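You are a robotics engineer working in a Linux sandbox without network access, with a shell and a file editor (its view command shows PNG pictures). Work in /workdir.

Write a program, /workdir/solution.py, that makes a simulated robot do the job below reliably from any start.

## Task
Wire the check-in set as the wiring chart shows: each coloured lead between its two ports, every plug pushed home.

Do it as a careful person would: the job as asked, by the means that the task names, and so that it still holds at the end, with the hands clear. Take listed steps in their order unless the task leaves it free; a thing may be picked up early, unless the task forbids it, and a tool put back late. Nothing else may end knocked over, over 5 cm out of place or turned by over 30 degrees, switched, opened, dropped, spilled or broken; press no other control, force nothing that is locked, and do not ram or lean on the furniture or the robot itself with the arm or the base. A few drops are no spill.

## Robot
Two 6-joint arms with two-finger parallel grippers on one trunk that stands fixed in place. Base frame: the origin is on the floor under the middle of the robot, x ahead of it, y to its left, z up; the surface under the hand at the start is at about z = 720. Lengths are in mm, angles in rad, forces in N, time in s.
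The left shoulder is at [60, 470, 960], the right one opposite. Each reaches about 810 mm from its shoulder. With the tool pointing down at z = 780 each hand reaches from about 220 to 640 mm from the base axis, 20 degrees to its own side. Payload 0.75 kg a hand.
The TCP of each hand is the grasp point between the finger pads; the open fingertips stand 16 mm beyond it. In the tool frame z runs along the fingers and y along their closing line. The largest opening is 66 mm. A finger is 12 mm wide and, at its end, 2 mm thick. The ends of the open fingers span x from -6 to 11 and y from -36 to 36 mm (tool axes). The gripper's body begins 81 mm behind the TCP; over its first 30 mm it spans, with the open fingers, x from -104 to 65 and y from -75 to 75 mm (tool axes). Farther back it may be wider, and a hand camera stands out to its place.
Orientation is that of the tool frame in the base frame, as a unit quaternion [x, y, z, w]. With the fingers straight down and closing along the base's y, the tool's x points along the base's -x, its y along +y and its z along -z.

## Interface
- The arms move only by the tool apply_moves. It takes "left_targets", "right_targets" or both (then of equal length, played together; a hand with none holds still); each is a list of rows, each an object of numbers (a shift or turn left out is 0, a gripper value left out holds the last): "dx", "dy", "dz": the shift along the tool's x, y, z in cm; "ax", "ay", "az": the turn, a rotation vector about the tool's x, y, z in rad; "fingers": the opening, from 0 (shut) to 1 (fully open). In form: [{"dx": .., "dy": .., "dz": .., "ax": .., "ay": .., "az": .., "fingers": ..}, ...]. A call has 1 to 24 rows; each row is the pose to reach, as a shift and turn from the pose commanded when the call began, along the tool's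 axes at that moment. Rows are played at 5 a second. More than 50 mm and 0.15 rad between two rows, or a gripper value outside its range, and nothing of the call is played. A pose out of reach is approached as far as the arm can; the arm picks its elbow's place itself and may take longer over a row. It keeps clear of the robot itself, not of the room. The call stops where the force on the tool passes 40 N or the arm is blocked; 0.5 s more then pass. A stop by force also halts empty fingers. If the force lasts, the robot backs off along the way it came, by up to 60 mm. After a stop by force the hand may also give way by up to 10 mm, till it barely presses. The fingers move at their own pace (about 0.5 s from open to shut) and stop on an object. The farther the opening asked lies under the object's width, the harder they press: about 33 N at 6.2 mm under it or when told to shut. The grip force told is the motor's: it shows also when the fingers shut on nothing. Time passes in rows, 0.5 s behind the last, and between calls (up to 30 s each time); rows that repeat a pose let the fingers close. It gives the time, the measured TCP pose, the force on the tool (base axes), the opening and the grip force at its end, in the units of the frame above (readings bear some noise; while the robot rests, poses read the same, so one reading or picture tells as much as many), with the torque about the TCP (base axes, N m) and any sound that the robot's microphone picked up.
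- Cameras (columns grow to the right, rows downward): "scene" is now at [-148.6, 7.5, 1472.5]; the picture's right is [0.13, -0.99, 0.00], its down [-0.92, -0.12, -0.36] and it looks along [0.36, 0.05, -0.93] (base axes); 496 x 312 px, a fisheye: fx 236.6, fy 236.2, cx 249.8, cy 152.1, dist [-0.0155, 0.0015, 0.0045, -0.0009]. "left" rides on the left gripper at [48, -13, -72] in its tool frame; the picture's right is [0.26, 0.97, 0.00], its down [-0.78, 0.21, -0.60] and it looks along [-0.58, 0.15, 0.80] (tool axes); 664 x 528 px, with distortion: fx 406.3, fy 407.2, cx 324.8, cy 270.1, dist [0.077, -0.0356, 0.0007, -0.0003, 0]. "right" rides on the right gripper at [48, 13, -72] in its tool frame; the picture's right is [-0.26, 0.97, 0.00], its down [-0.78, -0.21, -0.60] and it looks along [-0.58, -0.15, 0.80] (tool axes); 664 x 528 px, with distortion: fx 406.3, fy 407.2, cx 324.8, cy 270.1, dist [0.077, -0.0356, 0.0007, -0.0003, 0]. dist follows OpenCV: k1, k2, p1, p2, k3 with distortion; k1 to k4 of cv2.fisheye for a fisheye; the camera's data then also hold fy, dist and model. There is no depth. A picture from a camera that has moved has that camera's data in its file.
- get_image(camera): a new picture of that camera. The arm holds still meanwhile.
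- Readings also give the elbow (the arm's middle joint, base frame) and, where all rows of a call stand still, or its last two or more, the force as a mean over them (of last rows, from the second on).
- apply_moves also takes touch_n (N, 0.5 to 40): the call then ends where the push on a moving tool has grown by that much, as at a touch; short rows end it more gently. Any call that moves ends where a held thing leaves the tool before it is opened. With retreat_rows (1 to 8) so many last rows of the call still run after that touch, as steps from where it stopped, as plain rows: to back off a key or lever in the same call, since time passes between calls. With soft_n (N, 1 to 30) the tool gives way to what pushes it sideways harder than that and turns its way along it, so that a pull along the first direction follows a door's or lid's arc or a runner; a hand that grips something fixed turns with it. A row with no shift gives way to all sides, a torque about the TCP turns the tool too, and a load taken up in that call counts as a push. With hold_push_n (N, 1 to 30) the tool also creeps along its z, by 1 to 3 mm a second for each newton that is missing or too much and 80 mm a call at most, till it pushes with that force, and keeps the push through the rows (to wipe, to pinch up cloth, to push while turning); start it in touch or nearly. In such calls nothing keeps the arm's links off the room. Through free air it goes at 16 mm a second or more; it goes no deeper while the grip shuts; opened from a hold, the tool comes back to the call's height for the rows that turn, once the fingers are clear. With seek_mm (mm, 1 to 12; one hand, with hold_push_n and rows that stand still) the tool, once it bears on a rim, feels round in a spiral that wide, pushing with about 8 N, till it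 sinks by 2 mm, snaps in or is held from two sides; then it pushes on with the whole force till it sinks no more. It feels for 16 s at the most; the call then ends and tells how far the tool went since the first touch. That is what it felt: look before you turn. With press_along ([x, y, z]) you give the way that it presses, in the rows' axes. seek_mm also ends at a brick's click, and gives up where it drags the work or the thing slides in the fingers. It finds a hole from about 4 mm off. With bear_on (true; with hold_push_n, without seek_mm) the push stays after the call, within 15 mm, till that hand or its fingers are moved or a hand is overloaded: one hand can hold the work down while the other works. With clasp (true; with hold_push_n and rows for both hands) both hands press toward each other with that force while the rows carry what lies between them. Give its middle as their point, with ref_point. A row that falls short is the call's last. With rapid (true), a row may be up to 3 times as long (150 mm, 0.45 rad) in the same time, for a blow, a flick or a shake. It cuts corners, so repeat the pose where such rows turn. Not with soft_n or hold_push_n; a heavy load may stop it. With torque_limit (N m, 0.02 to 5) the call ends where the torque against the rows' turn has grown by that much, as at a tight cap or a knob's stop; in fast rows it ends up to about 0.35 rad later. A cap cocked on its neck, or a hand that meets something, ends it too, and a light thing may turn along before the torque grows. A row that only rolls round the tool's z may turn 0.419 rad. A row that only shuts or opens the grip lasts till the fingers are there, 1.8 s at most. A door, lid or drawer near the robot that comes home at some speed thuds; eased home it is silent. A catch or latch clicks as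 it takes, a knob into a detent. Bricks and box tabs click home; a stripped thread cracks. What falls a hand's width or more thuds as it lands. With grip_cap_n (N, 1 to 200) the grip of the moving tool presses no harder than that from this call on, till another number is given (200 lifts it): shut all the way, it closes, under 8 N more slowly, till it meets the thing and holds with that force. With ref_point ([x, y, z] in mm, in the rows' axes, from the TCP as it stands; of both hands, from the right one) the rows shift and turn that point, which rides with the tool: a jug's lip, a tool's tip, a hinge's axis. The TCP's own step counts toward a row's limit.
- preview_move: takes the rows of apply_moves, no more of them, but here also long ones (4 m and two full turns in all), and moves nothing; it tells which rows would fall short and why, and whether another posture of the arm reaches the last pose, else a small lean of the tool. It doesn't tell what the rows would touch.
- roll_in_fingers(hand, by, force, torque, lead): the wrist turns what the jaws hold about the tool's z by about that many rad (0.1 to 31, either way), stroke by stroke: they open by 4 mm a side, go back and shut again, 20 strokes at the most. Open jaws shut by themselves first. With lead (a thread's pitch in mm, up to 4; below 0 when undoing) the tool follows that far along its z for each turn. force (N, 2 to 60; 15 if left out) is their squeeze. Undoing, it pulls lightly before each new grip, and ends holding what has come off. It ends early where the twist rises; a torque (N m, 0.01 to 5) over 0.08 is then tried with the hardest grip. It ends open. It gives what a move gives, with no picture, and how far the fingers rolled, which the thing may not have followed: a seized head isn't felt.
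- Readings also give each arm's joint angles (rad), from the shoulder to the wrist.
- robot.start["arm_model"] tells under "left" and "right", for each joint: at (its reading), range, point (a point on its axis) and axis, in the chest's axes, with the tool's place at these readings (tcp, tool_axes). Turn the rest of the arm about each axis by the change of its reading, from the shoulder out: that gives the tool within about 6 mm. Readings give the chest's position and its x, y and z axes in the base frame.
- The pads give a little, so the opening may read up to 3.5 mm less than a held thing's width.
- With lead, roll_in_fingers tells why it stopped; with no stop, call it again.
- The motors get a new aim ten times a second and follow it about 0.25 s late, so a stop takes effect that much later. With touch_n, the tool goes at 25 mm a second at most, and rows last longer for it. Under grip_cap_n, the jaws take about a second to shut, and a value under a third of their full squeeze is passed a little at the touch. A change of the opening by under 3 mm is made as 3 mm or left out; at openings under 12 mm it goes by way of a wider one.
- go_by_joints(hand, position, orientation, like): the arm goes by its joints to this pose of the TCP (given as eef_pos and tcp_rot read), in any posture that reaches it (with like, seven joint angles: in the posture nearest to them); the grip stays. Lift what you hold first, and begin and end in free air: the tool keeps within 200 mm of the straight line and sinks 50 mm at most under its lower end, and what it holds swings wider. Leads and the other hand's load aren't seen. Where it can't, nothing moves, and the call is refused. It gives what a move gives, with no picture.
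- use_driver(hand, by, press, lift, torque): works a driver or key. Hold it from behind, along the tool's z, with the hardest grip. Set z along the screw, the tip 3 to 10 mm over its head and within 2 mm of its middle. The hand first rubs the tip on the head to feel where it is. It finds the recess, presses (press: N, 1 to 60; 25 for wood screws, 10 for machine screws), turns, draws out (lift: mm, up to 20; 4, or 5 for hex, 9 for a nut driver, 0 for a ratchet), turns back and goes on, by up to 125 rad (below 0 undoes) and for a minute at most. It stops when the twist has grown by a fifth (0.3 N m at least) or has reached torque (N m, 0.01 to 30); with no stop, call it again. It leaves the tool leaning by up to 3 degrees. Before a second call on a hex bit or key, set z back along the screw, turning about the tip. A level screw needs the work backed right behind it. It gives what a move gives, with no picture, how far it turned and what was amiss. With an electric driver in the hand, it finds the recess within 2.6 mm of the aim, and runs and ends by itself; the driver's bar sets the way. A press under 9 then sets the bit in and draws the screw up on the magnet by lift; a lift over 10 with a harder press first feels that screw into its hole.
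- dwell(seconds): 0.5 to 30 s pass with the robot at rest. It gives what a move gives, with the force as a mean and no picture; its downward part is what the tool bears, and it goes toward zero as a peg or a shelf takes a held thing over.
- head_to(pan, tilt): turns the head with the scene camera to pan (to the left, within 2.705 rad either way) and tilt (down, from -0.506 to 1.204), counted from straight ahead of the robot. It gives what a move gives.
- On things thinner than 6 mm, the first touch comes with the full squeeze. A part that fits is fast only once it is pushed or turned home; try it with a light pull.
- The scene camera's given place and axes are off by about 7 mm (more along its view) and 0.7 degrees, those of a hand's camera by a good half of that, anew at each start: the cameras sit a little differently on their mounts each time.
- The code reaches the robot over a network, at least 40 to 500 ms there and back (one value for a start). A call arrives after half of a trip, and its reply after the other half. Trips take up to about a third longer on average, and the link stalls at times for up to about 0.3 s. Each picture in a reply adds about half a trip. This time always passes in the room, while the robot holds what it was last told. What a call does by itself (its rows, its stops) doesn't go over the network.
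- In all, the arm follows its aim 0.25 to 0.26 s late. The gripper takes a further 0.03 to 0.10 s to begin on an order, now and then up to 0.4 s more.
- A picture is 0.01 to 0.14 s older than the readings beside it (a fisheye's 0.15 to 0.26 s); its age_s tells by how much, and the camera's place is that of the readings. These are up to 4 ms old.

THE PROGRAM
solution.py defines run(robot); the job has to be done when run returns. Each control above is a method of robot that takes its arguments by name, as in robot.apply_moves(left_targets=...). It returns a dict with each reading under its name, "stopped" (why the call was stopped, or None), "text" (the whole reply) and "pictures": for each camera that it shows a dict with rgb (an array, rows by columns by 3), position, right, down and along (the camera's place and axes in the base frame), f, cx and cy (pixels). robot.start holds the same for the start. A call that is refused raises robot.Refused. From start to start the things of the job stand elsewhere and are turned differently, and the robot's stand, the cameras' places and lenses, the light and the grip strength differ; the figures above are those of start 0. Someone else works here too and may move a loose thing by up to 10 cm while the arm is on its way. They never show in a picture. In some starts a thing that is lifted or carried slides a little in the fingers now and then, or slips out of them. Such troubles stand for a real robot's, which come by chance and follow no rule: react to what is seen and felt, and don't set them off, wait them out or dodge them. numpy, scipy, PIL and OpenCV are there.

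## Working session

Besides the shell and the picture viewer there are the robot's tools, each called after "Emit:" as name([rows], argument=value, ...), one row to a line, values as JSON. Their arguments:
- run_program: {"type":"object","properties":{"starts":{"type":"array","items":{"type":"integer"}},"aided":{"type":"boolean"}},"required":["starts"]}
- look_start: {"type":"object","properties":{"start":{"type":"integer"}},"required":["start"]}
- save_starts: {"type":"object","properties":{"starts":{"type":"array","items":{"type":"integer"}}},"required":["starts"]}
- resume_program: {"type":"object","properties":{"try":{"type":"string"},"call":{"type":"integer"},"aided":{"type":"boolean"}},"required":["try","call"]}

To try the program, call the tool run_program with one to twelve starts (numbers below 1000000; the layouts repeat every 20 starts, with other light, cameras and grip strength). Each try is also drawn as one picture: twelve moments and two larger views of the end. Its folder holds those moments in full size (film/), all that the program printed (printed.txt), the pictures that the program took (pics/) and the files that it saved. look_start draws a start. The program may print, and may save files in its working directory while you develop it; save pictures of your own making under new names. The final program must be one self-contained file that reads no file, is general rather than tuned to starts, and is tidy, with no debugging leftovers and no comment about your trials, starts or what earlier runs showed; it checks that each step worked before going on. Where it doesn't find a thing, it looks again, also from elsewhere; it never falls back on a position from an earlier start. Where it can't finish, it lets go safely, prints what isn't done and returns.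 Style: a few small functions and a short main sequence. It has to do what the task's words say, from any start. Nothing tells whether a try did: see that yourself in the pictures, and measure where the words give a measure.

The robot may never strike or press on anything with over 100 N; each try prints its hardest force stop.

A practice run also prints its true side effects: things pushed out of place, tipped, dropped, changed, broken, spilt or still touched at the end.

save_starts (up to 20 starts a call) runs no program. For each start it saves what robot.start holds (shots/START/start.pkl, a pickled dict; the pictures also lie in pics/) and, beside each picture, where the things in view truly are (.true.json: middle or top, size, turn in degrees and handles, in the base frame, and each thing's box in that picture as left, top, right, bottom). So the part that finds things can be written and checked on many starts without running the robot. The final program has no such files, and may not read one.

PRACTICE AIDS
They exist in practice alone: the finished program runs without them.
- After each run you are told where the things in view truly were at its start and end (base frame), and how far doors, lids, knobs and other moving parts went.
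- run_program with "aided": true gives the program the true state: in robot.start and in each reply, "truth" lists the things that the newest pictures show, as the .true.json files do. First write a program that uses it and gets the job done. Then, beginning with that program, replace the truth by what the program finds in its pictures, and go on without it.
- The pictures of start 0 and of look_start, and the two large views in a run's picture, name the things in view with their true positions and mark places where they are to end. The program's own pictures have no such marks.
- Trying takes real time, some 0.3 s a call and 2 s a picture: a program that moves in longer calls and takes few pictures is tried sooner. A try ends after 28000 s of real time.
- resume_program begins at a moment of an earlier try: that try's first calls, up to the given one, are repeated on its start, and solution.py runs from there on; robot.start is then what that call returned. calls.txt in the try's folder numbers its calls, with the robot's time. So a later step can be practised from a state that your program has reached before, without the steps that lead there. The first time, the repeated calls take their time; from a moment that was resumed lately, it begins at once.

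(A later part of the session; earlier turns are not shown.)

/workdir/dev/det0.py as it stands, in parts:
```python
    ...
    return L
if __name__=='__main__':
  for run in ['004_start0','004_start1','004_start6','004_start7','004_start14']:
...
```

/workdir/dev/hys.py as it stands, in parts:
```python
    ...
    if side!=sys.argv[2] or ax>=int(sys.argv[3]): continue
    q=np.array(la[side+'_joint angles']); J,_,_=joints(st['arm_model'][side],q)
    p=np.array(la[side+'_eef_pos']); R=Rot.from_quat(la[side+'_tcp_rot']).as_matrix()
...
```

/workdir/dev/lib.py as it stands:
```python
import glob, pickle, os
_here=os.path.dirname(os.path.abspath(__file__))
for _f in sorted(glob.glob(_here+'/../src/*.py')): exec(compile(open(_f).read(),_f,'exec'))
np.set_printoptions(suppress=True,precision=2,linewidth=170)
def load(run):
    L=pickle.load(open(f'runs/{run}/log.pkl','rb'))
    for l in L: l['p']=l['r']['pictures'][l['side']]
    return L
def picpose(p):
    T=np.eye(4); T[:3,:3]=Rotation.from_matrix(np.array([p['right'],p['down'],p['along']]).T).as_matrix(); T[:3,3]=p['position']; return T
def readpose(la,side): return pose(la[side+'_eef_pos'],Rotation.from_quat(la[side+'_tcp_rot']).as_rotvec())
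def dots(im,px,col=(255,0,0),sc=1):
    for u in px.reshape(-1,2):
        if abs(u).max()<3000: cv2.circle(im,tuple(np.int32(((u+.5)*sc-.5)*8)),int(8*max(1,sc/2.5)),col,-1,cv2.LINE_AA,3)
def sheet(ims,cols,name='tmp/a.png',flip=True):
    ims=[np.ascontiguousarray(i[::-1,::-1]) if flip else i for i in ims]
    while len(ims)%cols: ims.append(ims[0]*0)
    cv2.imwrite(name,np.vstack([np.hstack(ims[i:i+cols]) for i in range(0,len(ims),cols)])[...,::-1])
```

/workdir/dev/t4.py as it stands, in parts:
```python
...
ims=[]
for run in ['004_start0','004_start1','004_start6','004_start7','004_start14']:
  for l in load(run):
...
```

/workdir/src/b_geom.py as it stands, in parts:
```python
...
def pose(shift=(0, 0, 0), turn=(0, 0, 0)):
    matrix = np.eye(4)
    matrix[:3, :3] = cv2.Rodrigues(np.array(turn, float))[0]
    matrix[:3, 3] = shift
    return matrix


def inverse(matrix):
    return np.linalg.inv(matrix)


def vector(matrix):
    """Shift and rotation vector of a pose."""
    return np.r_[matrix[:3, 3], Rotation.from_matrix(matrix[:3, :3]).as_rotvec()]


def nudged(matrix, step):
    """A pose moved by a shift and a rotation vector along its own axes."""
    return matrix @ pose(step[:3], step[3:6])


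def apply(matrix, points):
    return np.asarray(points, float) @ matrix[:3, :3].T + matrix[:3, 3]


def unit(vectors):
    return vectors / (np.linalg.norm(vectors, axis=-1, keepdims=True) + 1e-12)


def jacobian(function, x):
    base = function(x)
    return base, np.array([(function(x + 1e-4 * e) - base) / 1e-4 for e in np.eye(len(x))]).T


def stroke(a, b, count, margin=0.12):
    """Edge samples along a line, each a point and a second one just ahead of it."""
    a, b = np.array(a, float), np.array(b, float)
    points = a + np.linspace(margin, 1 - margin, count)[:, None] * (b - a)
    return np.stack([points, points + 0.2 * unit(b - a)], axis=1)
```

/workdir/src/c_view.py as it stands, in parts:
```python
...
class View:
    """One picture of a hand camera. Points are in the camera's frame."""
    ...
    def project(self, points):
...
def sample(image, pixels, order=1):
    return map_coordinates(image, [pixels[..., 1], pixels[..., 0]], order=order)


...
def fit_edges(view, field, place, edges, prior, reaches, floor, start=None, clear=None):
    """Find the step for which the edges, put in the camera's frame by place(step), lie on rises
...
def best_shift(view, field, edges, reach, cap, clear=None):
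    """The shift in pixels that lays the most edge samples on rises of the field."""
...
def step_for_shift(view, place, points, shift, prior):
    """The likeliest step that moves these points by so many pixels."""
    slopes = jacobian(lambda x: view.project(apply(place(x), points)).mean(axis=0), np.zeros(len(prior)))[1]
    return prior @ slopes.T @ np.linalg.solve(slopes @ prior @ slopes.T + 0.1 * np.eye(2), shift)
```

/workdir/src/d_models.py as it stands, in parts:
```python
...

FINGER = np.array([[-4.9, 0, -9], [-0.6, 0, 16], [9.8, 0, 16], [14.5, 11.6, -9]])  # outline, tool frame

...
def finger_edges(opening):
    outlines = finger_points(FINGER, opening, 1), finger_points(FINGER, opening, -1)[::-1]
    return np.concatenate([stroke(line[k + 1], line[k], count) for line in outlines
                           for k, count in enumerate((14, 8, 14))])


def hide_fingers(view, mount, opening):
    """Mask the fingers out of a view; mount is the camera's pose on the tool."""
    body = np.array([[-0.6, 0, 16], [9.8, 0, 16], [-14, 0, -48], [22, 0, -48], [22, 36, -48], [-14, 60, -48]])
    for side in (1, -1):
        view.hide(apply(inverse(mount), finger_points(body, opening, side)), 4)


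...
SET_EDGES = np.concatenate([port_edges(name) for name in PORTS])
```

View /workdir/tmp/a.png

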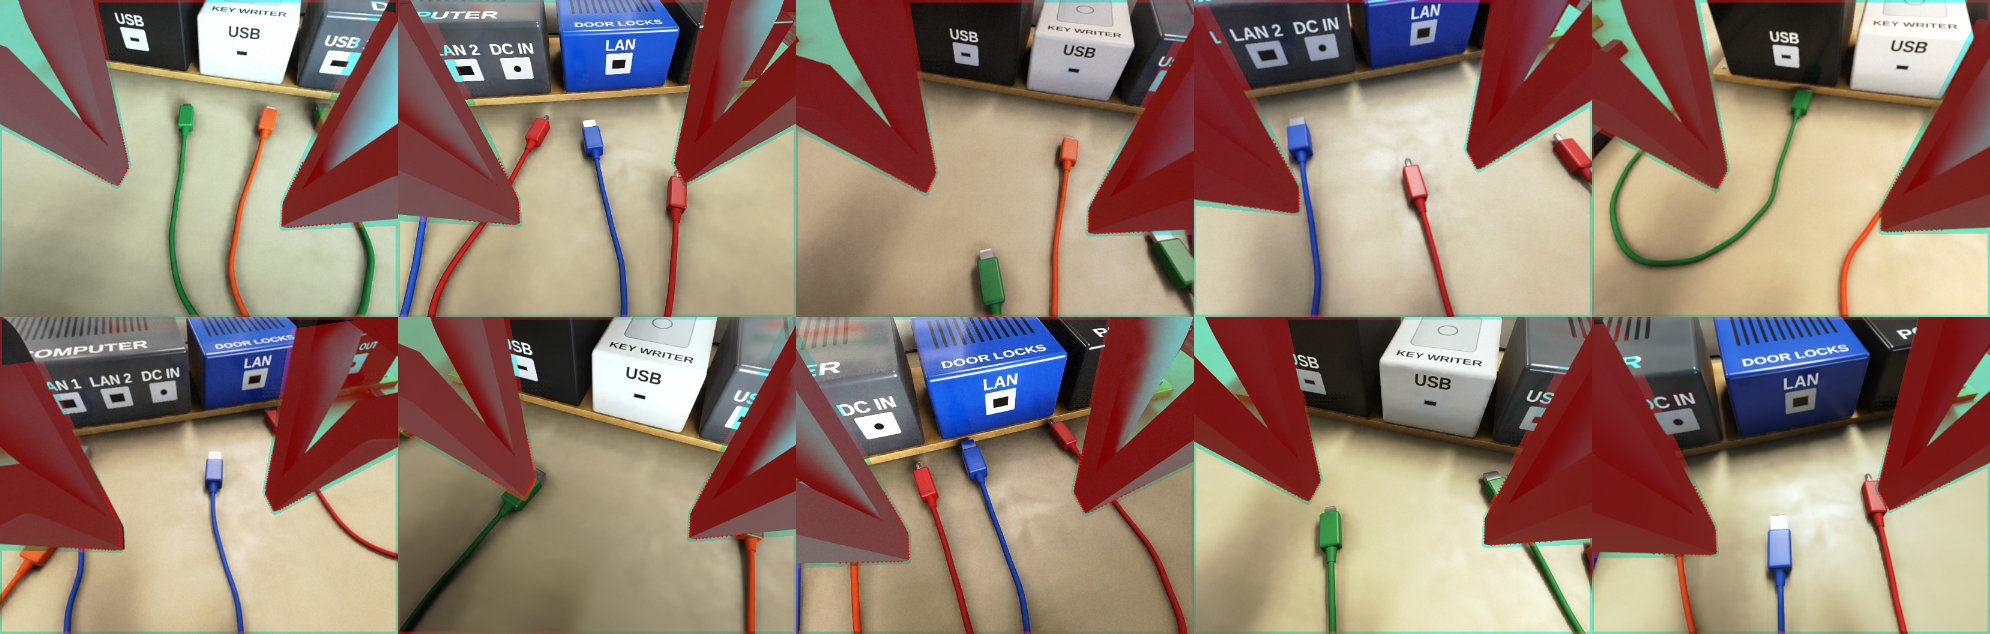

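```bash
cd /workdir; python3 - <<'E'
s=open('src/d_models.py').read()
s=s.replace("[[-4.9, 0, -9], [-0.6, 0, 16], [9.8, 0, 16], [14.5, 11.6, -9]]","[[-4.1, 0, -9], [-0.6, 0, 16], [10, 0, 16], [14.7, 11.5, -9]]").replace("[9.8, 0, 16], [-14, 0, -48], [22, 0, -48], [22, 36, -48], [-14, 60, -48]","[10, 0, 16], [-12, 0, -48], [22, 0, -48], [22, 32, -48], [-12, 60, -48]")
s+='''
def find_bezels(view):
    """Corners of the white four-sided plates with a dark hole in their middle."""
    white = cv2.GaussianBlur(view.rgb.min(axis=2), (0, 0), 0.7)
    plates = []
    for level in range(50, 240, 15):
        outlines, links = cv2.findContours((white > level).astype(np.uint8), cv2.RETR_CCOMP, cv2.CHAIN_APPROX_NONE)
        for hole, link in zip(outlines, links[0] if outlines else []):
            rim = outlines[link[3]]
            area = cv2.contourArea(rim) if link[3] >= 0 and len(hole) > 8 else 0
            if area < 300 or not 0.02 < cv2.contourArea(hole) / area < 0.3:
                continue
            hull = cv2.convexHull(rim)
            corners = cv2.approxPolyDP(hull, 0.04 * cv2.arcLength(hull, True), True)[:, 0]
            middle = hole[:, 0].mean(axis=0)
            if (len(corners) == 4 and area > 0.93 * cv2.contourArea(hull) and cv2.contourArea(corners) > 0.85 * area
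                    and np.linalg.norm(middle - corners.mean(axis=0)) < 0.1 * area ** 0.5
                    and all(np.linalg.norm(middle - other.mean(axis=0)) > 6 for other in plates)):
                plates.append(corners.astype(float))
    return plates

'''
open('src/d_models.py','w').write(s)
E
cat > src/e_arm.py <<'E'

# ---------------------------------------------------------------- the arms

class Chain:
    """The joints of one arm, in the base frame, as its readings tell them."""

    def __init__(self, start, side):
        model = start["arm_model"][side]
        self.used = [k for k, (low, high) in enumerate(model["range"]) if high > low]
        self.zero, self.axes, self.points, self.limits = (
            np.array(model[key], float)[self.used] for key in ("at", "axis", "point", "range"))
        self.chest = pose(start["chest position"], Rotation.from_matrix(np.array(start["chest axes"]).T).as_rotvec())
        self.tool = pose(model["tcp"], Rotation.from_matrix(np.array(model["tool_axes"]).T).as_rotvec())

    def forward(self, angles):
        matrix = self.chest
        for axis, point, turn in zip(self.axes, self.points, angles - self.zero):
            joint = pose(turn=unit(axis) * turn)
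            joint[:3, 3] = point - joint[:3, :3] @ point
            matrix = matrix @ joint
        return matrix @ self.tool

    def solve(self, target, angles):
        scale = np.r_[1, 1, 1, 200, 200, 200]
        for _ in range(30):
            miss, slopes = jacobian(lambda a: vector(inverse(target) @ self.forward(a)) * scale, angles)
            if np.linalg.norm(miss) < 0.01:
                break
            step = np.linalg.solve(slopes.T @ slopes + np.eye(6), slopes.T @ miss)
            angles = angles - step / max(1, abs(step).max() / 0.3)
        return angles


def camera_pose(picture):
    axes = np.array([picture["right"], picture["down"], picture["along"]]).T
    return pose(picture["position"], Rotation.from_matrix(axes).as_rotvec())


class Tracker:
    """Where an arm's tool truly is in the set's frame. A Kalman filter, fed by pictures of the
    ports, holds the set's place (x, y, turn), six joint offsets and six local leftovers."""

    LOCAL = np.r_[[1.5] * 3, [0.005] * 3]

    def __init__(self, chain, mount):
        self.chain, self.mount = chain, mount
        self.state = np.r_[500.0, -70.0, np.zeros(13)]
        self.spread = np.diag(np.r_[60, 70, 0.04, 0.015, 0.008, 0.008, 0.04, 0.04, 0.04, self.LOCAL] ** 2)
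        self.last = None

    def base(self, state):
        return pose((state[0], state[1], TABLE_Z), (0, 0, state[2]))

    def tool(self, angles, state=None):
        state = self.state if state is None else state
        return nudged(inverse(self.base(state)) @ self.chain.forward(angles + state[3:9]), state[9:])

    def angles_for(self, tool, angles):
        target = self.base(self.state) @ tool @ inverse(pose(self.state[9:12], self.state[12:]))
        return self.chain.solve(target, angles + self.state[3:9]) - self.state[3:9]

    def expect(self, angles):
        """The camera's expected pose, its slopes by the state, and its spread."""
        if self.last is not None:
            keep = np.r_[np.ones(9), np.full(6, 0.96 * np.exp(-np.linalg.norm(angles - self.last) / 0.5))]
            self.state = self.state * keep
            self.spread = self.spread * np.outer(keep, keep) + np.diag(
                np.r_[np.full(9, 1e-8), (1 - keep[9:] ** 2) * self.LOCAL ** 2])
        self.last = angles
        camera = self.tool(angles) @ self.mount
        slopes = jacobian(lambda s: vector(inverse(camera) @ self.tool(angles, s) @ self.mount), self.state)[1]
        return camera, slopes, slopes @ self.spread @ slopes.T

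    def update(self, view, angles):
        """Correct the state by the ports in view; tells how many edge samples agreed."""
        camera, slopes, prior = self.expect(angles)
        near = apply(inverse(camera), SET_EDGES[:, 0])
        edges = SET_EDGES[(near[:, 2] > 40) & (near[:, 2] < 420) & (sample(view.clear, view.project(near), 0) > 0)]
        if len(edges) < 10:
            return 0
        field = view.rgb.min(axis=2)

        def place(step):
            return inverse(nudged(camera, step))

        sway = jacobian(lambda x: view.project(apply(place(x), edges[:, 0])).mean(axis=0), np.zeros(6))[1]
        reach = np.clip(3.5 * np.trace(sway @ prior @ sway.T) ** 0.5, 9, 36)
        shift = best_shift(view, field, apply(inverse(camera), edges), reach, 12)
        start = step_for_shift(view, place, edges[:, 0], shift, prior)
        fit = fit_edges(view, field, place, lambda _: edges, prior, (6, 4, 2), 6, start)
        if fit.matched.sum() < max(10, 0.45 * fit.seen.sum()):
            return 0
        gain = self.spread @ slopes.T @ inverse(prior)
        self.state = self.state + gain @ fit.step
        self.spread = self.spread - gain @ (prior - fit.spread) @ gain.T
        return fit.matched.sum()

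    def acquire(self, view, angles):
        """Find the set anew: try each plate in view as each port, and keep the best reading."""
        camera, slopes, prior = self.expect(angles)
        field = view.rgb.min(axis=2)

        def place(step):
            return inverse(nudged(camera, step))

        tries = []
        for corners in find_bezels(view):
            for port in PORTS.values():
                plate = np.array([(0, port.y + a * BEZEL[0] / 2, PORT_Z + b * BEZEL[1] / 2)
                                  for a in (1, -1) for b in (1, -1)])
                expected = view.project(apply(inverse(camera), plate))
                order = (unit(expected - expected.mean(axis=0)) @ unit(corners - corners.mean(axis=0)).T).argmax(axis=1)
                step = np.zeros(6)
                for _ in range(5):
                    miss, rate = jacobian(lambda x: (view.project(apply(place(x), plate)) - corners[order]).ravel(), step)
                    step = prior @ rate.T @ np.linalg.solve(rate @ prior @ rate.T + np.eye(8), rate @ step - miss)
                if step @ np.linalg.solve(prior, step) < 25:
                    fit = fit_edges(view, field, place, lambda _: SET_EDGES, prior, (8, 8, 6, 4, 2), 6, step)
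                    tries.append((2 * fit.matched.sum() - fit.seen.sum(), fit.step))
        tries.sort(key=lambda entry: -entry[0])
        if not tries or tries[0][0] < 50:
            return False
        score, step = tries[0]
        if any(other > 0.8 * score for other, moved in tries if np.linalg.norm(moved[:3] - step[:3]) > 25):
            return False
        goal, origin = nudged(camera, step), self.state
        for _ in range(4):
            miss, rate = jacobian(lambda s: vector(inverse(goal) @ self.tool(angles, s) @ self.mount), self.state)
            self.state = origin + self.spread @ rate.T @ np.linalg.solve(
                rate @ self.spread @ rate.T, rate @ (self.state - origin) - miss)
        return self.update(view, angles) > 0

E
cat > dev/t5.py <<'E'
import sys; sys.path.insert(0,'dev')
from lib import *
import time
def setup(st,side,L):
    ch=Chain(st,side); given=inverse(ch.forward(ch.zero))@camera_pose(st['pictures'][side])
    l=[l for l in L if l['side']==side and l['last'][side+'_width']>60]; l=([x for x in l if x['tag']=='fing']+l)[0]
    v=View(l['p']); field=v.rgb.max(2); E=finger_edges(l['last'][side+'_width']); place=lambda x: inverse(nudged(given,x)); prior=np.diag(np.r_[4,4,7,[.004]*3]**2)
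    sh=best_shift(v,field,apply(place(np.zeros(6)),E),45,6)
    f=fit_edges(v,field,place,lambda m:E,prior,(25,16,8,4,2),4,step_for_shift(v,place,E[:,0],sh,prior))
    return ch,given,Tracker(ch,nudged(given,f.step))
def replay(run,side,verbose=False):
    L=load(run); st=pickle.load(open(f'shots/{run.split("start")[1]}/start.pkl','rb'))
    ch,given,tr=setup(st,side,L); ok=False; out=[]
    LL=[l for l in L if l['side']==side]
    if run[:3]=='004': LL=LL[3:]+LL[:3]
    for l in LL:
        t0=time.time()
        v=View(l['p']); hide_fingers(v,tr.mount,l['last'][side+'_width'])
        q=ch.solve(camera_pose(l['p'])@inverse(given),np.array(l['last'][side+'_joint angles'])[ch.used])
        T0=tr.tool(q)
        if not ok: n=ok=tr.acquire(v,q)
        else: n=tr.update(v,q)
        T=tr.tool(q); d=vector(T@inverse(T0))
        if verbose: print(side[0],l['tag'],n,(T[:3,3]-T0[:3,3]).round(1),np.degrees(d[3:]).round(1),round(time.time()-t0,2))
        if ok: out.append((l,v,T@tr.mount,n,q,T))
    if verbose: print(tr.state*np.r_[1,1,[57.3]*7,1,1,1,[57.3]*3])
    return out
if __name__=='__main__':
  for run in sys.argv[1:]:
    for side in ('left','right'): replay(run,side,True)
E
python3 dev/t5.py 004_start0 004_start6
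```

```text
l far True [-19.2 -14.7  -3.4] [1.9 1.9 0.7] 0.29
l far 182 [-0.2  1.6  0.3] [-0.  -0.1  0.1] 0.03
l near 172 [-2.   0.3  0.6] [ 0.1 -0.2  0.1] 0.03
l near 103 [-0.8 -1.4 -1.1] [-0.   0.  -0.1] 0.03
l near 20 [-0.6 -1.  -0.5] [-0.  -0.1 -0.2] 0.03
l near 43 [-1.8 -0.4 -0.1] [-0.  -0.1 -0.1] 0.03
l near 39 [ 1.6 -0.2 -0.2] [ 0. -0.  0.] 0.03
l yaw 49 [ 1.1 -0.3  0.4] [-0.1 -0.1 -0.1] 0.03
l yaw 51 [-2.4 -0.1 -0.2] [0.1 0.1 0.2] 0.03
l yaw 167 [ 1.3 -0.6  0.1] [-0.1 -0.  -0. ] 0.03
l fing 81 [-0.3 -0.7 -0.2] [ 0.1 -0.   0. ] 0.03
l fing 18 [-0.2 -0.4  0. ] [0. 0. 0.] 0.02
l fing 12 [ 0.  -0.2  0. ] [-0.  0. -0.] 0.02
l fing 0 [0.  0.1 0. ] [-0.  0. -0.] 0.01
l fing 0 [0.  0.1 0. ] [-0.  0. -0.] 0.01
l fing 0 [0. 0. 0.] [-0.  0. -0.] 0.01
l far 40 [ 0.7  0.4 -0.1] [-0.1 -0.  -0.1] 0.03
l far 42 [-0.9  0.3  0.2] [-0.1  0.   0. ] 0.02
l far 59 [-0.  -0.3  0.1] [ 0.1 -0.   0.1] 0.02
[516.22 -49.44  -0.49   0.06   0.3    0.04   0.89   1.92  -0.66   0.3   -0.3   -0.18  -0.03  -0.02  -0.08]
r far True [-22.2  -9.6   1.1] [-2.5 -2.2  5.8] 0.4
r far 230 [ 1.3 -1.1 -0.2] [ 0.1 -0.2 -0.1] 0.03
r far 157 [ 0.1 -1.9 -0.1] [ 0.1 -0.1 -0.2] 0.03
r near 113 [-2.1  0.5  0.2] [-0.  -0.1  0.1] 0.03
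r near 149 [-0.4  1.3 -0.2] [-0.  -0.1  0.3] 0.03
r near 114 [ 0.4  1.3 -0.4] [-0.   0.   0.1] 0.03
r near 90 [-0.5  0.4  0.1] [-0.1 -0.1  0.2] 0.03
r near 81 [0.4 0.5 0.2] [-0.1 -0.   0. ] 0.03
r near 42 [ 0.3  0.5 -0.1] [ 0.1 -0.  -0.1] 0.03
r yaw 42 [-1.8 -0.1 -1.1] [-0.   0.2 -0.1] 0.03
r yaw 143 [0.6 1.4 0.1] [ 0.  -0.  -0.1] 0.03
r yaw 113 [-1.6 -2.  -0.6] [-0.   0.1 -0. ] 0.03
r fing 117 [0.5 2.  0.1] [0.1 0.  0.1] 0.03
r fing 68 [-0.1 -0.1 -0. ] [-0. -0.  0.] 0.02
r fing 48 [ 0.  -0.1 -0.1] [ 0. -0.  0.] 0.02
r fing 26 [0.  0.1 0.1] [ 0. -0.  0.] 0.03
r fing 13 [ 0.  -0.1  0. ] [ 0. -0. -0.] 0.03
r fing 0 [-0. -0.  0.] [-0. -0. -0.] 0.01
r far 47 [0.8 0.9 0.5] [ 0.1 -0.1  0.1] 0.03
r far 89 [ 0.1 -0.2 -0.3] [0. 0. 0.] 0.03
r far 124 [-0.8 -0.2 -0. ] [-0.   0.  -0.1] 0.03
[531.98 -66.3   -1.25   0.29   0.35   0.22  -4.08  -0.27  -2.03  -0.02   0.82   0.34  -0.05  -0.     0.03]
l far True [-18.5  31.9  -0.5] [ 2.6 -1.5  2.2] 0.26
l far 123 [-2.6  2.2 -0.3] [-0.2  0.1 -0.2] 0.03
l near 135 [-3.1 -1.6  0.5] [-0.4 -0.3 -0.2] 0.03
l near 53 [ 1.8 -1.6  0.2] [ 0.1 -0.  -0.2] 0.03
l near 32 [-1.3 -0.6  0.1] [-0.1 -0.1 -0. ] 0.03
l near 35 [ 2.  -0.3 -0.5] [ 0. -0.  0.] 0.03
l near 0 [-0.3  0.6 -0. ] [0. 0. 0.] 0.01
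l yaw 30 [-0.9 -2.9 -1. ] [ 0.1  0.3 -0.1] 0.03
l yaw 34 [-1.   2.7  0.1] [ 0.1 -0.1  0.2] 0.02
l yaw 131 [-1.1 -1.7  0. ] [0.  0.2 0.1] 0.03
l fing 45 [-0.7  0.5 -0. ] [-0.1 -0.1 -0. ] 0.02
l fing 33 [ 0.1  0.1 -0.1] [-0. -0. -0.] 0.02
l fing 33 [ 0.1  0.1 -0.2] [-0. -0. -0.] 0.02
l fing 19 [ 0.1  0.  -0.1] [-0. -0. -0.] 0.02
l fing 0 [0. 0. 0.] [0. 0. 0.] 0.02
l fing 0 [0. 0. 0.] [0. 0. 0.] 0.01
l far 0 [-0.   0.2  0.7] [0.1 0.  0. ] 0.01
l far 31 [ 0.6 -0.5 -0.4] [-0.   0.  -0.1] 0.03
l far 40 [-0.5  0.3  0.2] [-0. -0.  0.] 0.02
[525.57 -89.74   0.69   0.15   0.4    0.02  -2.94   2.41   3.53   0.07  -0.15   0.18   0.05  -0.02   0.  ]
r far True [-32.   42.3   4.1] [ 0.9 -0.9  1.5] 0.51
r far 181 [ 0.2 -1.4 -0.3] [ 0.  -0.  -0.1] 0.03
r far 102 [-0.  -1.4 -0.1] [ 0.1 -0.1 -0.1] 0.03
r near 81 [-2.9 -0.5 -0.3] [ 0.  -0.1  0.1] 0.03
r near 149 [-0.1  1.2  0.1] [-0.1 -0.   0.1] 0.03
r near 152 [ 0.2  1.  -0.1] [ 0.  -0.   0.1] 0.03
r near 116 [0.2 0.9 0.2] [-0.1 -0.1 -0. ] 0.03
r near 45 [0.9 0.6 0. ] [ 0.1 -0.1  0.1] 0.03
r near 63 [0.2 0.6 0.8] [-0.2 -0.1  0. ] 0.03
r yaw 40 [ 0.7  1.  -0.6] [ 0.3 -0.   0.1] 0.03
r yaw 182 [-0.5 -2.5 -0.3] [ 0.1  0.1 -0.1] 0.03
r yaw 167 [ 3.3 -0.7 -0.4] [-0.2 -0.  -0. ] 0.03
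r fing 170 [-0.1  0.8  0.8] [ 0.   0.1 -0.1] 0.03
r fing 87 [-0.2  0.2  0.1] [-0.  0. -0.] 0.03
r fing 41 [-0.2 -0.  -0.1] [ 0. -0.  0.] 0.03
r fing 33 [-0.1  0.2 -0. ] [0. 0. 0.] 0.03
r fing 22 [ 0.1 -0.2  0.1] [-0. -0. -0.] 0.03
r fing 0 [-0.  -0.1 -0. ] [-0.  0.  0.] 0.01
r far 87 [-1.1  0.1 -0.5] [-0.   0.   0.3] 0.03
r far 99 [-0.2 -0.5  0.1] [ 0. -0. -0.] 0.03
r far 174 [ 0.5  0.4 -0.1] [-0.1 -0.  -0.3] 0.03
[ 535.45 -107.34   -0.28    0.21   -0.23   -0.1    -0.93   -1.24   -0.27   -0.22    0.96    0.1     0.04   -0.      0.07]
```

```bash
cd /workdir; cat > dev/t6.py <<'E'
import sys; sys.path.insert(0,'dev')
from t5 import *
for run,side in (('005_start0','left'),('005_start1','right')):
    T=pickle.load(open(f'runs/{run}/T.pkl','rb'))
    L=load(run); st=pickle.load(open(f'shots/{run.split("start")[1]}/start.pkl','rb'))
    ch,given,tr=setup(st,side,L); ok=False; ref=None
    for l in L:
        if l['side']!=side: continue
        v=View(l['p']); hide_fingers(v,tr.mount,66)
        q=ch.solve(camera_pose(l['p'])@inverse(given),np.array(l['last'][side+'_joint angles'])[ch.used])
        if not ok: ok=tr.acquire(v,q); 
        tr.spread[9:,9:]+=np.diag(tr.LOCAL**2)*4
        n=tr.update(v,q); Tt=tr.tool(q)
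        if ref is None: ref=tr.state.copy(); q0=q
        qt=ch.solve(tr.base(ref)@Tt@inverse(pose(ref[9:12],ref[12:])),q)-ref[3:9]
        _,ax,k,cp,cR,la=T[l['tag']]; C=np.eye(4); C[:3,:3]=cR; C[:3,3]=cp; qc=ch.solve(C,q)
        print(ax,f'{k:2d}',n,'true-read',(Tt[:3,3]-tr.tool(q,ref)[:3,3]).round(1),'dq',((qt-q)*1000).round(1),'lag',((qc-q)*1000).round(1))
E
python3 dev/t6.py
```

```text
0  2 91 true-read [0. 0. 0.] dq [-0. -0.  0.  0. -0. -0.] lag [-5.7  4.1  0.2  1.1 -5.5 -3.6]
0  4 92 true-read [ 0.1  0.1 -0.1] dq [-0.8  0.5 -1.   2.2  0.7 -3.3] lag [-6.7  5.  -1.7  1.3 -5.9 -4.2]
0  2 91 true-read [-0.  -0.   0.4] dq [-0.6  0.7 -3.7  4.4  4.7 -2.2] lag [  5.4 -11.9  12.3  -2.6  -7.3   4.4]
0  0 101 true-read [0.2 0.6 0.4] dq [ -3.4  -4.    4.5   8.2  -4.5 -13. ] lag [  5.1 -25.4  15.1  -2.9  -8.7   5.3]
0 -2 104 true-read [0.6 0.9 0.4] dq [ -4.4  -5.    6.8   7.4  -7.6 -14.4] lag [  4.4 -22.1  12.3  -1.8  -9.1   5.1]
0 -4 103 true-read [0.3 0.6 0.3] dq [ -3.2  -4.3   6.2   5.7  -7.  -11.1] lag [  5.5 -23.7  15.7  -2.1  -9.8   5.9]
0 -2 103 true-read [0.1 0.8 0.5] dq [ -3.5  -5.7   7.8   7.1  -7.8 -13.9] lag [-6.3 -9.8 -2.1  1.4 -4.  -4.5]
0  0 94 true-read [0.3 0.8 0.4] dq [ -3.8  -4.4   5.6   8.   -5.9 -13.6] lag [-5.9  4.6 -5.7  0.4 -0.6 -5.4]
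1  2 104 true-read [0.2 0.7 0.5] dq [ -4.4  -4.8   5.5  10.8  -6.3 -17. ] lag [ -5.7 -18.    8.1  -3.3  -2.5   0.4]
1  4 102 true-read [0.5 0.5 0.6] dq [ -4.9  -3.8   2.7  12.3  -4.7 -19.6] lag [ -6.5 -20.    9.2  -4.1  -3.5   3.6]
1  2 104 true-read [0.3 0.5 0.1] dq [ -3.2  -3.5   5.3   5.9  -7.  -12.2] lag [  2.    2.  -10.5   2.    2.4  -2. ]
1  0 96 true-read [0.2 0.8 0.5] dq [ -3.2  -4.9   6.8   5.9  -6.7 -11.8] lag [ 4.6  7.8 -6.2  0.6 -1.2 -6.4]
1 -2 92 true-read [0.1 0.6 0.4] dq [-2.3 -3.4  4.1  5.4 -3.1 -8.4] lag [ 5.9  9.3 -9.1  0.9  2.  -6.2]
1 -4 98 true-read [-0.2  0.7 -0. ] dq [-1.3 -4.9  9.7  0.7 -8.6 -3.9] lag [ 4.5  5.8 -2.5  0.5 -1.7 -5. ]
1 -2 95 true-read [-0.4  0.5  0. ] dq [ -0.5  -5.7  11.5  -1.5 -10.5  -2.5] lag [ -2.8 -19.   12.   -4.3  -4.3   1.5]
1  0 98 true-read [0.1 0.9 0.2] dq [ -2.6  -5.9  10.4   2.8 -10.2  -8.4] lag [ -6.5 -22.4  12.6  -5.   -5.5   4.6]
2  2 98 true-read [0.3 0.6 0.1] dq [-3.  -3.5  5.3  5.6 -6.1 -9.8] lag [ -6.4 -21.2   6.8   0.6   0.1  -5.9]
2  4 98 true-read [0.4 0.5 0. ] dq [ -3.1  -3.5   5.7   5.1  -7.5 -10. ] lag [ -5.4 -20.6   3.    0.7   2.2  -4.5]
2  2 94 true-read [0.4 0.8 0.5] dq [ -4.3  -4.5   4.9   9.8  -5.2 -15. ] lag [-4.8 -7.   6.4 -4.1 -1.9  4.5]
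2  0 92 true-read [0.3 0.4 0.1] dq [-2.6 -1.9  2.2  5.8 -2.9 -8.5] lag [-4.7  7.4  7.5 -4.7 -4.   5.8]
2 -2 92 true-read [0.3 0.2 0.4] dq [-2.  -0.9 -0.8  5.6  0.3 -6.4] lag [-4.4  8.4  8.  -4.8 -4.3  5.9]
2 -4 91 true-read [ 0.2 -0.2  0.6] dq [-1.8  0.4 -4.8  8.7  4.  -7.4] lag [-4.2  9.   6.5 -3.6 -4.5  4.8]
2 -2 95 true-read [0.  0.8 0.3] dq [-2.4 -4.3  6.5  4.4 -5.7 -8.2] lag [-3.9 -7.4  8.1  0.5 -0.8 -3.3]
2  0 100 true-read [0.1 0.5 0. ] dq [-2.3 -4.2  7.6  3.2 -8.4 -7.2] lag [ -3.7 -20.9   5.9   0.6  -0.8  -5.1]
0  2 94 true-read [0. 0. 0.] dq [ 0. -0.  0. -0. -0.  0.] lag [  0.1   8.  -11.7   4.5   4.7  -2.8]
0  4 83 true-read [-0.5  0.3 -0.1] dq [ 2.5  0.6 -0.2 -3.3  2.6  7.4] lag [-1.4  2.6 -6.7  3.5  5.9 -3.8]
0  2 83 true-read [-0.2  0.2 -0.2] dq [ 1.3  0.5  0.5 -4.5 -0.2  6.3] lag [  7.  -10.2   9.1  -2.    0.8   6.1]
0  0 101 true-read [ 0.  -0.1 -0.2] dq [ 1.   0.7  0.6 -7.1  0.3  9.2] lag [  5.6 -18.9  11.1  -4.4  -1.9   8.8]
0 -2 104 true-read [-0.  -0.2  0.1] dq [ 0.6 -0.6  1.  -4.3  0.5  6.1] lag [  5.3 -19.   15.9  -9.3  -4.6  13.6]
0 -4 105 true-read [ 0.3 -0.3  0.4] dq [-0.3 -0.9 -0.2 -0.9  1.6  1.4] lag [  6.3 -17.9  12.4  -5.7  -4.1  11.1]
0 -2 109 true-read [ 0.1 -0.4  0.3] dq [-0.7 -0.7 -0.6  2.6  2.4 -1.9] lag [-0.3 -5.1 -2.  -3.1 -1.6  6.2]
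0  0 108 true-read [-0.1  0.1  0.3] dq [ 0.1 -0.7 -0.2  2.6  0.8 -1.9] lag [-1.8  5.6 -3.9 -1.3  0.4  2.9]
1  2 95 true-read [-0.2 -0.2  0. ] dq [ 0.7 -0.8  2.3 -6.  -1.   7.9] lag [ 8.1  5.9 -5.9  2.2  3.5  6. ]
1  4 109 true-read [0.3 0.2 0.2] dq [ 0.3  1.6 -5.1  6.   6.9 -2.3] lag [  5.9   9.9 -11.7   7.1   0.4   0.6]
1  2 108 true-read [-0.   0.6  0.5] dq [ 1.1  1.2 -7.2 14.1 10.4 -9.4] lag [-3.3 -3.4  5.4  3.8 -2.2 -1.6]
1  0 102 true-read [0.1 0.3 0.3] dq [ 0.6  0.4 -2.5  3.   3.4 -0.9] lag [ -1.  -15.4   6.    0.9  -2.8  -1.1]
1 -2 91 true-read [ 0.2 -0.  -0.1] dq [ 0.9  0.9 -0.3 -5.3  1.   7.1] lag [ -2.6 -16.4   5.6   4.2  -0.4  -1.6]
1 -4 83 true-read [ 0.1 -0.7 -0.1] dq [ -0.9  -1.4   5.7 -14.8  -7.   11.2] lag [ -0.7 -16.4   8.3  -0.3  -2.   -1.5]
1 -2 86 true-read [-0.5 -0.9 -0.4] dq [ -0.1  -2.3   9.3 -20.3  -9.7  16. ] lag [ 8.2 -4.4 -4.   3.9  1.  -0.5]
1  0 94 true-read [-0.1 -0.6 -0.7] dq [  1.7   0.2   7.  -26.6  -6.6  27.9] lag [ 7.6  3.2 -3.2  5.1  0.5 -1.1]
2  2 94 true-read [-0.1 -0.3 -0.8] dq [  1.8   0.9   4.9 -19.8  -5.1  21.1] lag [  6.8 -16.4  -1.9   4.    0.6  -3.7]
2  4 94 true-read [-0.4 -0.4 -0.8] dq [  2.    0.5   5.5 -17.6  -5.1  19.5] lag [  3.8 -19.5  -2.1   5.1   0.3  -2.8]
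2  2 96 true-read [-0.3 -0.3 -0.8] dq [  2.3   0.9   4.7 -18.3  -4.1  20.3] lag [ 3.9  1.   1.5 -1.5 -5.1  4.3]
2  0 99 true-read [-0.2 -0.1 -0.4] dq [  2.4   0.8   3.1 -16.8  -1.6  20.4] lag [ 3.5  2.6  4.2 -2.  -6.2  4.5]
2 -2 100 true-read [-0.1 -0.3 -0.3] dq [  1.8   0.2   3.4 -16.4  -1.9  19.2] lag [ 3.3  2.7  5.3  1.8 -4.5  0.2]
2 -4 96 true-read [-0.1  0.  -0. ] dq [  2.2   0.    2.3 -14.8  -0.6  18.1] lag [ 3.9  2.8  5.  -2.7 -6.   7. ]
2 -2 96 true-read [ 0.  -0.1 -0.1] dq [  1.4   0.1   1.9 -11.2  -0.8  13. ] lag [  3.5 -17.7   5.3   2.5  -2.9  -4.7]
2  0 100 true-read [ 0.1  0.1 -0.3] dq [ 1.8  1.6 -0.3 -9.2  1.2 12.3] lag [  3.2 -17.6   4.8   5.3  -0.5  -6.8]
```

```bash
cd /workdir; cat > src/f_plug.py <<'E'

# ---------------------------------------------------------------- the plugs
# A plug's frame lies in the middle of its body's front face, with x along the nose.

ROUNDING = 1.8
BOOT = (3.9, 2.8, 14.0)  # radius at the body, radius at the cord, length
TINTS = {"green": (-0.7, 1, -0.3), "orange": (1, -0.9, -0.3), "blue": (-0.7, -0.3, 1), "red": (1, -1.1, 0)}


def box_corners(low, high):
    return np.array([(x, y, z) for x in (low[0], high[0]) for y in (low[1], high[1]) for z in (low[2], high[2])])


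def body_corners(kind, inset=0.0):
    half = np.array([0, kind.width, kind.height]) / 2
    return box_corners(-half - (kind.length, 0, 0) + inset, half - inset)


def boot_points(kind, extra=0.0):
    angle = np.linspace(0, 2 * np.pi, 10, endpoint=False)
    return np.array([(-kind.length - back, radius * np.cos(a), radius * np.sin(a))
                     for back, radius in ((0, BOOT[0]), (BOOT[2] + extra, BOOT[1])) for a in angle])


def outline(kind, in_camera):
    """Edge samples round the plug's body and along its boot, as the camera sees them."""
    corners = apply(in_camera, body_corners(kind, ROUNDING))
    flat = (corners[:, :2] / corners[:, 2:]).astype(np.float32)
    ring = corners[cv2.convexHull(flat, returnPoints=False)[:, 0]]
    strokes = []
    for a, b in zip(ring, np.roll(ring, -1, axis=0)):
        out = -ROUNDING * unit(np.cross(a, b))
        strokes.append(stroke(a + out, b + out, int(np.clip(np.linalg.norm(np.cross(b - a, unit(a))), 5, 14)), 0.05))
    body = np.concatenate(strokes)
    boot = apply(in_camera, boot_points(kind, 6) * [1, 1.3, 1.3])
    shade = cv2.convexHull((boot[:, :2] / boot[:, 2:]).astype(np.float32))
    strokes = [body[[cv2.pointPolygonTest(shade, tuple(p[:2] / p[2]), False) < 0 for p in body[:, 0]]]]
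    root, end = apply(in_camera, [(-kind.length, 0, 0), (-kind.length - BOOT[2], 0, 0)])
    across = unit(np.cross(root, end))
    sides = np.concatenate([stroke(root - BOOT[0] * across, end - BOOT[1] * across, 6),
                            stroke(end + BOOT[1] * across, root + BOOT[0] * across, 6)])
    full = apply(in_camera, body_corners(kind))
    shade = cv2.convexHull((full[:, :2] / full[:, 2:]).astype(np.float32))
    strokes.append(sides[[cv2.pointPolygonTest(shade, tuple(p[:2] / p[2]), False) < 0 for p in sides[:, 0]]])
    return apply(inverse(in_camera), np.concatenate(strokes))


def tint(view, colour):
    return view.rgb @ np.float32(TINTS[colour])

E
cat > dev/t7.py <<'E'
import sys; sys.path.insert(0,'dev')
import lib
from t5 import *
KW={14:'usb-c',17:'usb-a',16:'lan',13:'dc'}
ims=[]; rec=[]
for run in ['004_start0','004_start1','004_start6','004_start7','004_start14']:
  O=replay(run,'left')+replay(run,'right')
  truth=[t for t in O[0][0]['r']['truth'] if 'plug' in t['name']]
  TT={}
  for o in O:
    for t in o[0]['r']['truth']:
      if 'plug' in t['name']: TT[tuple(t['centre'])]=t
  bx,by={'004_start0':(524,-58),'004_start1':(528,-98),'004_start6':(531,-100),'004_start7':(475,-53),'004_start14':(472,-52)}[run]
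  for t in TT.values():
    kind=KINDS[KW[int(t['size'][0])]]; col=t['name'].split()[0]
    P0=pose(np.array(t['centre'])-[bx,by,720],(0,0,np.radians(t['yaw']+90)))@pose((t['size'][2]/2-kind.nose_length,0,0)); P0[2,3]=kind.height/2
    res=[]
    for l,v,cam,n,q,T in O:
        if n<40: continue
        c=inverse(cam)@P0; px=v.project(apply(c,body_corners(kind,-3)))
        if not (50<c[2,3]<230) or sample(v.clear,px,0).min()==0: continue
        prior=np.diag(np.r_[8,8,.2,.01,.01,.05]**2); place=lambda x: nudged(c,x); f=tint(v,col)
        E=outline(kind,c); sh=best_shift(v,f,apply(c,E),45,8)
        fit=fit_edges(v,f,place,lambda m:outline(kind,m),prior,(10,6,4,2),3,step_for_shift(v,place,E[:,0],sh,prior))
        if fit.matched.mean()<.5: continue
        P=nudged(P0,fit.step); res.append((v,cam,P,f)); 
        if len(ims)<32 and c[2,3]<140:
            m=inverse(cam)@P; u=v.project(m[:3,:3]@[-20,0,0]+m[:3,3]); im=cv2.resize(l['p']['rgb'],None,fx=1.6,fy=1.6,interpolation=cv2.INTER_CUBIC); px=v.project(apply(m,outline(kind,m)[:,0])); dots(im,px,(255,255,0),1.6)
            ims.append(cv2.getRectSubPix(im,(240,300),tuple(u*1.6)))
    if res:
        X=np.array([vector(P) for _,_,P,_ in res]); rec.append((run,t,res))
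        print(run,t['name'],t['size'],len(res),X.mean(0)[:2],X.std(0)[:2],np.degrees(X[:,5]).mean().round(1),t['yaw']+90,np.degrees(X[:,5]).std().round(1))
sheet(ims,8)
pickle.dump([(r,t,[(v.lens,v.dist,v.clear,cam,P,f.astype(np.float16)) for v,cam,P,f in res]) for r,t,res in rec],open('tmp/plugs.pkl','wb'))
E
python3 dev/t7.py
```

```text
004_start0 orange plug [17.0, 11.0, 46.0] 2 [-43.99   9.4 ] [0.18 1.06] -7.0 -7.0 0.3
004_start0 red plug [13.0, 12.0, 46.0] 1 [-118.65 -214.09] [0. 0.] -21.1 -21.0 0.0
004_start1 orange plug [14.0, 11.0, 42.0] 1 [-62.01 166.86] [0. 0.] -3.2 -2.0 0.0
004_start1 blue plug [16.0, 15.0, 48.0] 1 [-59.33  75.51] [0. 0.] -2.3 -1.0 0.0
004_start1 red plug [13.0, 12.0, 46.0] 2 [-123.91 -132.03] [0.08 0.03] -7.8 -6.0 0.0
004_start1 red plug [13.0, 12.0, 46.0] 1 [-136.66 -261.82] [0. 0.] -7.1 -6.0 0.0
004_start7 blue plug [16.0, 15.0, 48.0] 1 [ -10.18 -152.44] [0. 0.] 1.2 2.0 0.0
004_start7 red plug [13.0, 12.0, 46.0] 1 [ -26.86 -110.17] [0. 0.] 7.7 7.0 0.0
004_start14 green plug [14.0, 11.0, 42.0] 1 [-101.39  225.46] [0. 0.] 26.2 26.0 0.0
004_start14 orange plug [17.0, 11.0, 46.0] 1 [-55.2  -74.21] [0. 0.] 4.6 5.0 0.0
004_start14 blue plug [16.0, 15.0, 48.0] 1 [-54.6  -20.16] [0. 0.] -10.0 -9.0 0.0
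004_start14 blue plug [16.0, 15.0, 48.0] 1 [ -83.47 -148.1 ] [0. 0.] -12.3 -12.0 0.0
004_start14 red plug [13.0, 12.0, 46.0] 1 [-101.91 -353.82] [0. 0.] -14.7 -13.0 0.0Traceback (most recent call last):
  File "/workdir/dev/t7.py", line 33, in <module>
    sheet(ims,8)
    ~~~~~^^^^^^^
  File "/workdir/dev/lib.py", line 18, in sheet
    cv2.imwrite(name,np.vstack([np.hstack(ims[i:i+cols]) for i in range(0,len(ims),cols)])[...,::-1])
                     ~~~~~~~~~^^^^^^^^^^^^^^^^^^^^^^^^^^^^^^^^^^^^^^^^^^^^^^^^^^^^^^^^^^^^
    return _nx.concatenate(arrs, 0, dtype=dtype, casting=casting)
           ~~~~~~~~~~~~~~~^^^^^^^^^^^^^^^^^^^^^^^^^^^^^^^^^^^^^^^
ValueError: need at least one array to concatenate
```

View /workdir/tmp/a.png

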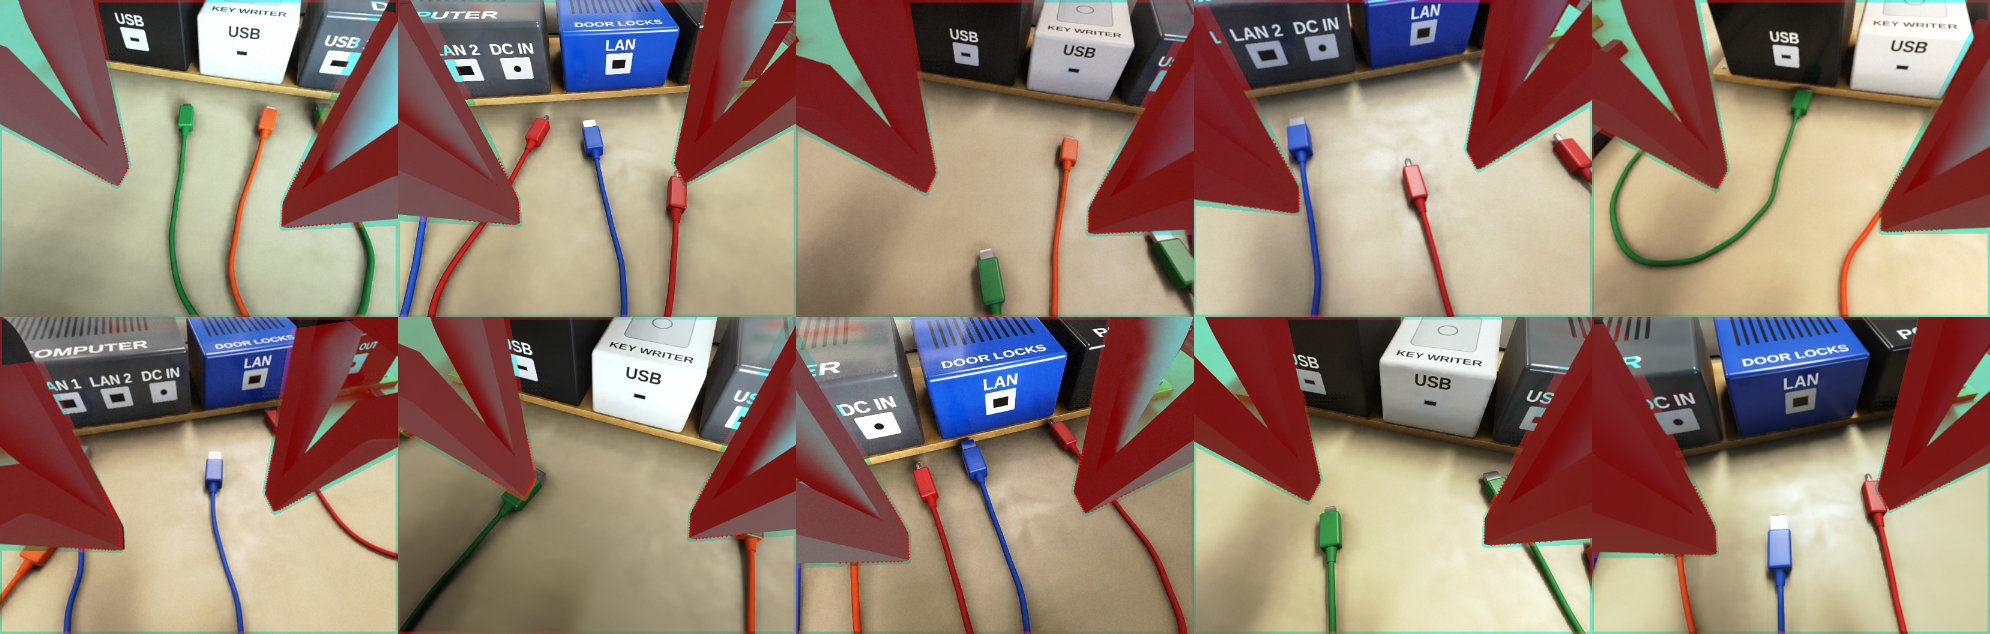

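```bash
cd /workdir; sed -i 's/if fit.matched.mean()<.5: continue/if fit.matched.mean()<.2: continue/; s/c\[2,3\]<140/c[2,3]<175/' dev/t7.py; python3 dev/t7.py | head -20
```

```text
004_start0 green plug [14.0, 11.0, 42.0] 1 [-51.99 218.88] [0. 0.] 11.7 12.0 0.0
004_start0 green plug [17.0, 11.0, 46.0] 1 [-26.03  90.22] [0. 0.] 9.9 11.0 0.0
004_start0 orange plug [17.0, 11.0, 46.0] 3 [-44.25   9.28] [0.39 0.89] -6.7 -7.0 0.5
004_start0 blue plug [16.0, 15.0, 48.0] 2 [-62.96 -21.59] [3.99 0.15] 4.5 5.0 1.1
004_start0 blue plug [16.0, 15.0, 48.0] 2 [ -55.42 -152.55] [2.56 0.15] 0.7 2.0 0.6
004_start0 red plug [13.0, 12.0, 46.0] 3 [ -40.15 -108.69] [0.71 0.74] -22.5 -23.0 0.8
004_start0 red plug [13.0, 12.0, 46.0] 4 [-119.09 -215.44] [0.37 0.84] -21.3 -21.0 0.4
004_start1 green plug [17.0, 11.0, 46.0] 2 [-137.99   98.84] [0.37 0.46] 22.9 23.0 0.0
004_start1 orange plug [14.0, 11.0, 42.0] 2 [-61.9  166.18] [0.12 0.68] -3.1 -2.0 0.0
004_start1 orange plug [17.0, 11.0, 46.0] 2 [-69.38  36.66] [0.01 0.18] -4.0 -4.0 1.9
004_start1 blue plug [16.0, 15.0, 48.0] 4 [-60.58  75.37] [0.73 0.85] -1.6 -1.0 1.0
004_start1 blue plug [16.0, 15.0, 48.0] 4 [-60.1 -54.8] [3.82 0.51] -0.6 -1.0 1.0
004_start1 red plug [13.0, 12.0, 46.0] 5 [-123.94 -131.92] [0.32 0.6 ] -7.1 -6.0 1.2
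004_start1 red plug [13.0, 12.0, 46.0] 2 [-136.5  -262.06] [0.16 0.24] -6.6 -6.0 0.5
004_start6 orange plug [14.0, 11.0, 42.0] 3 [-41.56 119.37] [0.72 0.21] -34.1 -34.0 0.8
004_start6 orange plug [17.0, 11.0, 46.0] 1 [-112.28    9.77] [0. 0.] -33.1 -34.0 0.0
004_start6 blue plug [16.0, 15.0, 48.0] 2 [-41.44  -0.22] [0.57 0.47] -14.4 -16.0 0.4
004_start6 blue plug [16.0, 15.0, 48.0] 2 [ -77.57 -124.63] [0.91 0.32] -14.7 -16.0 0.6
004_start6 red plug [13.0, 12.0, 46.0] 2 [ -21.28 -203.65] [1.11 0.33] 1.6 2.0 0.3
004_start7 green plug [14.0, 11.0, 42.0] 1 [-58.17 364.35] [0. 0.] -14.5 -13.0 0.0
```

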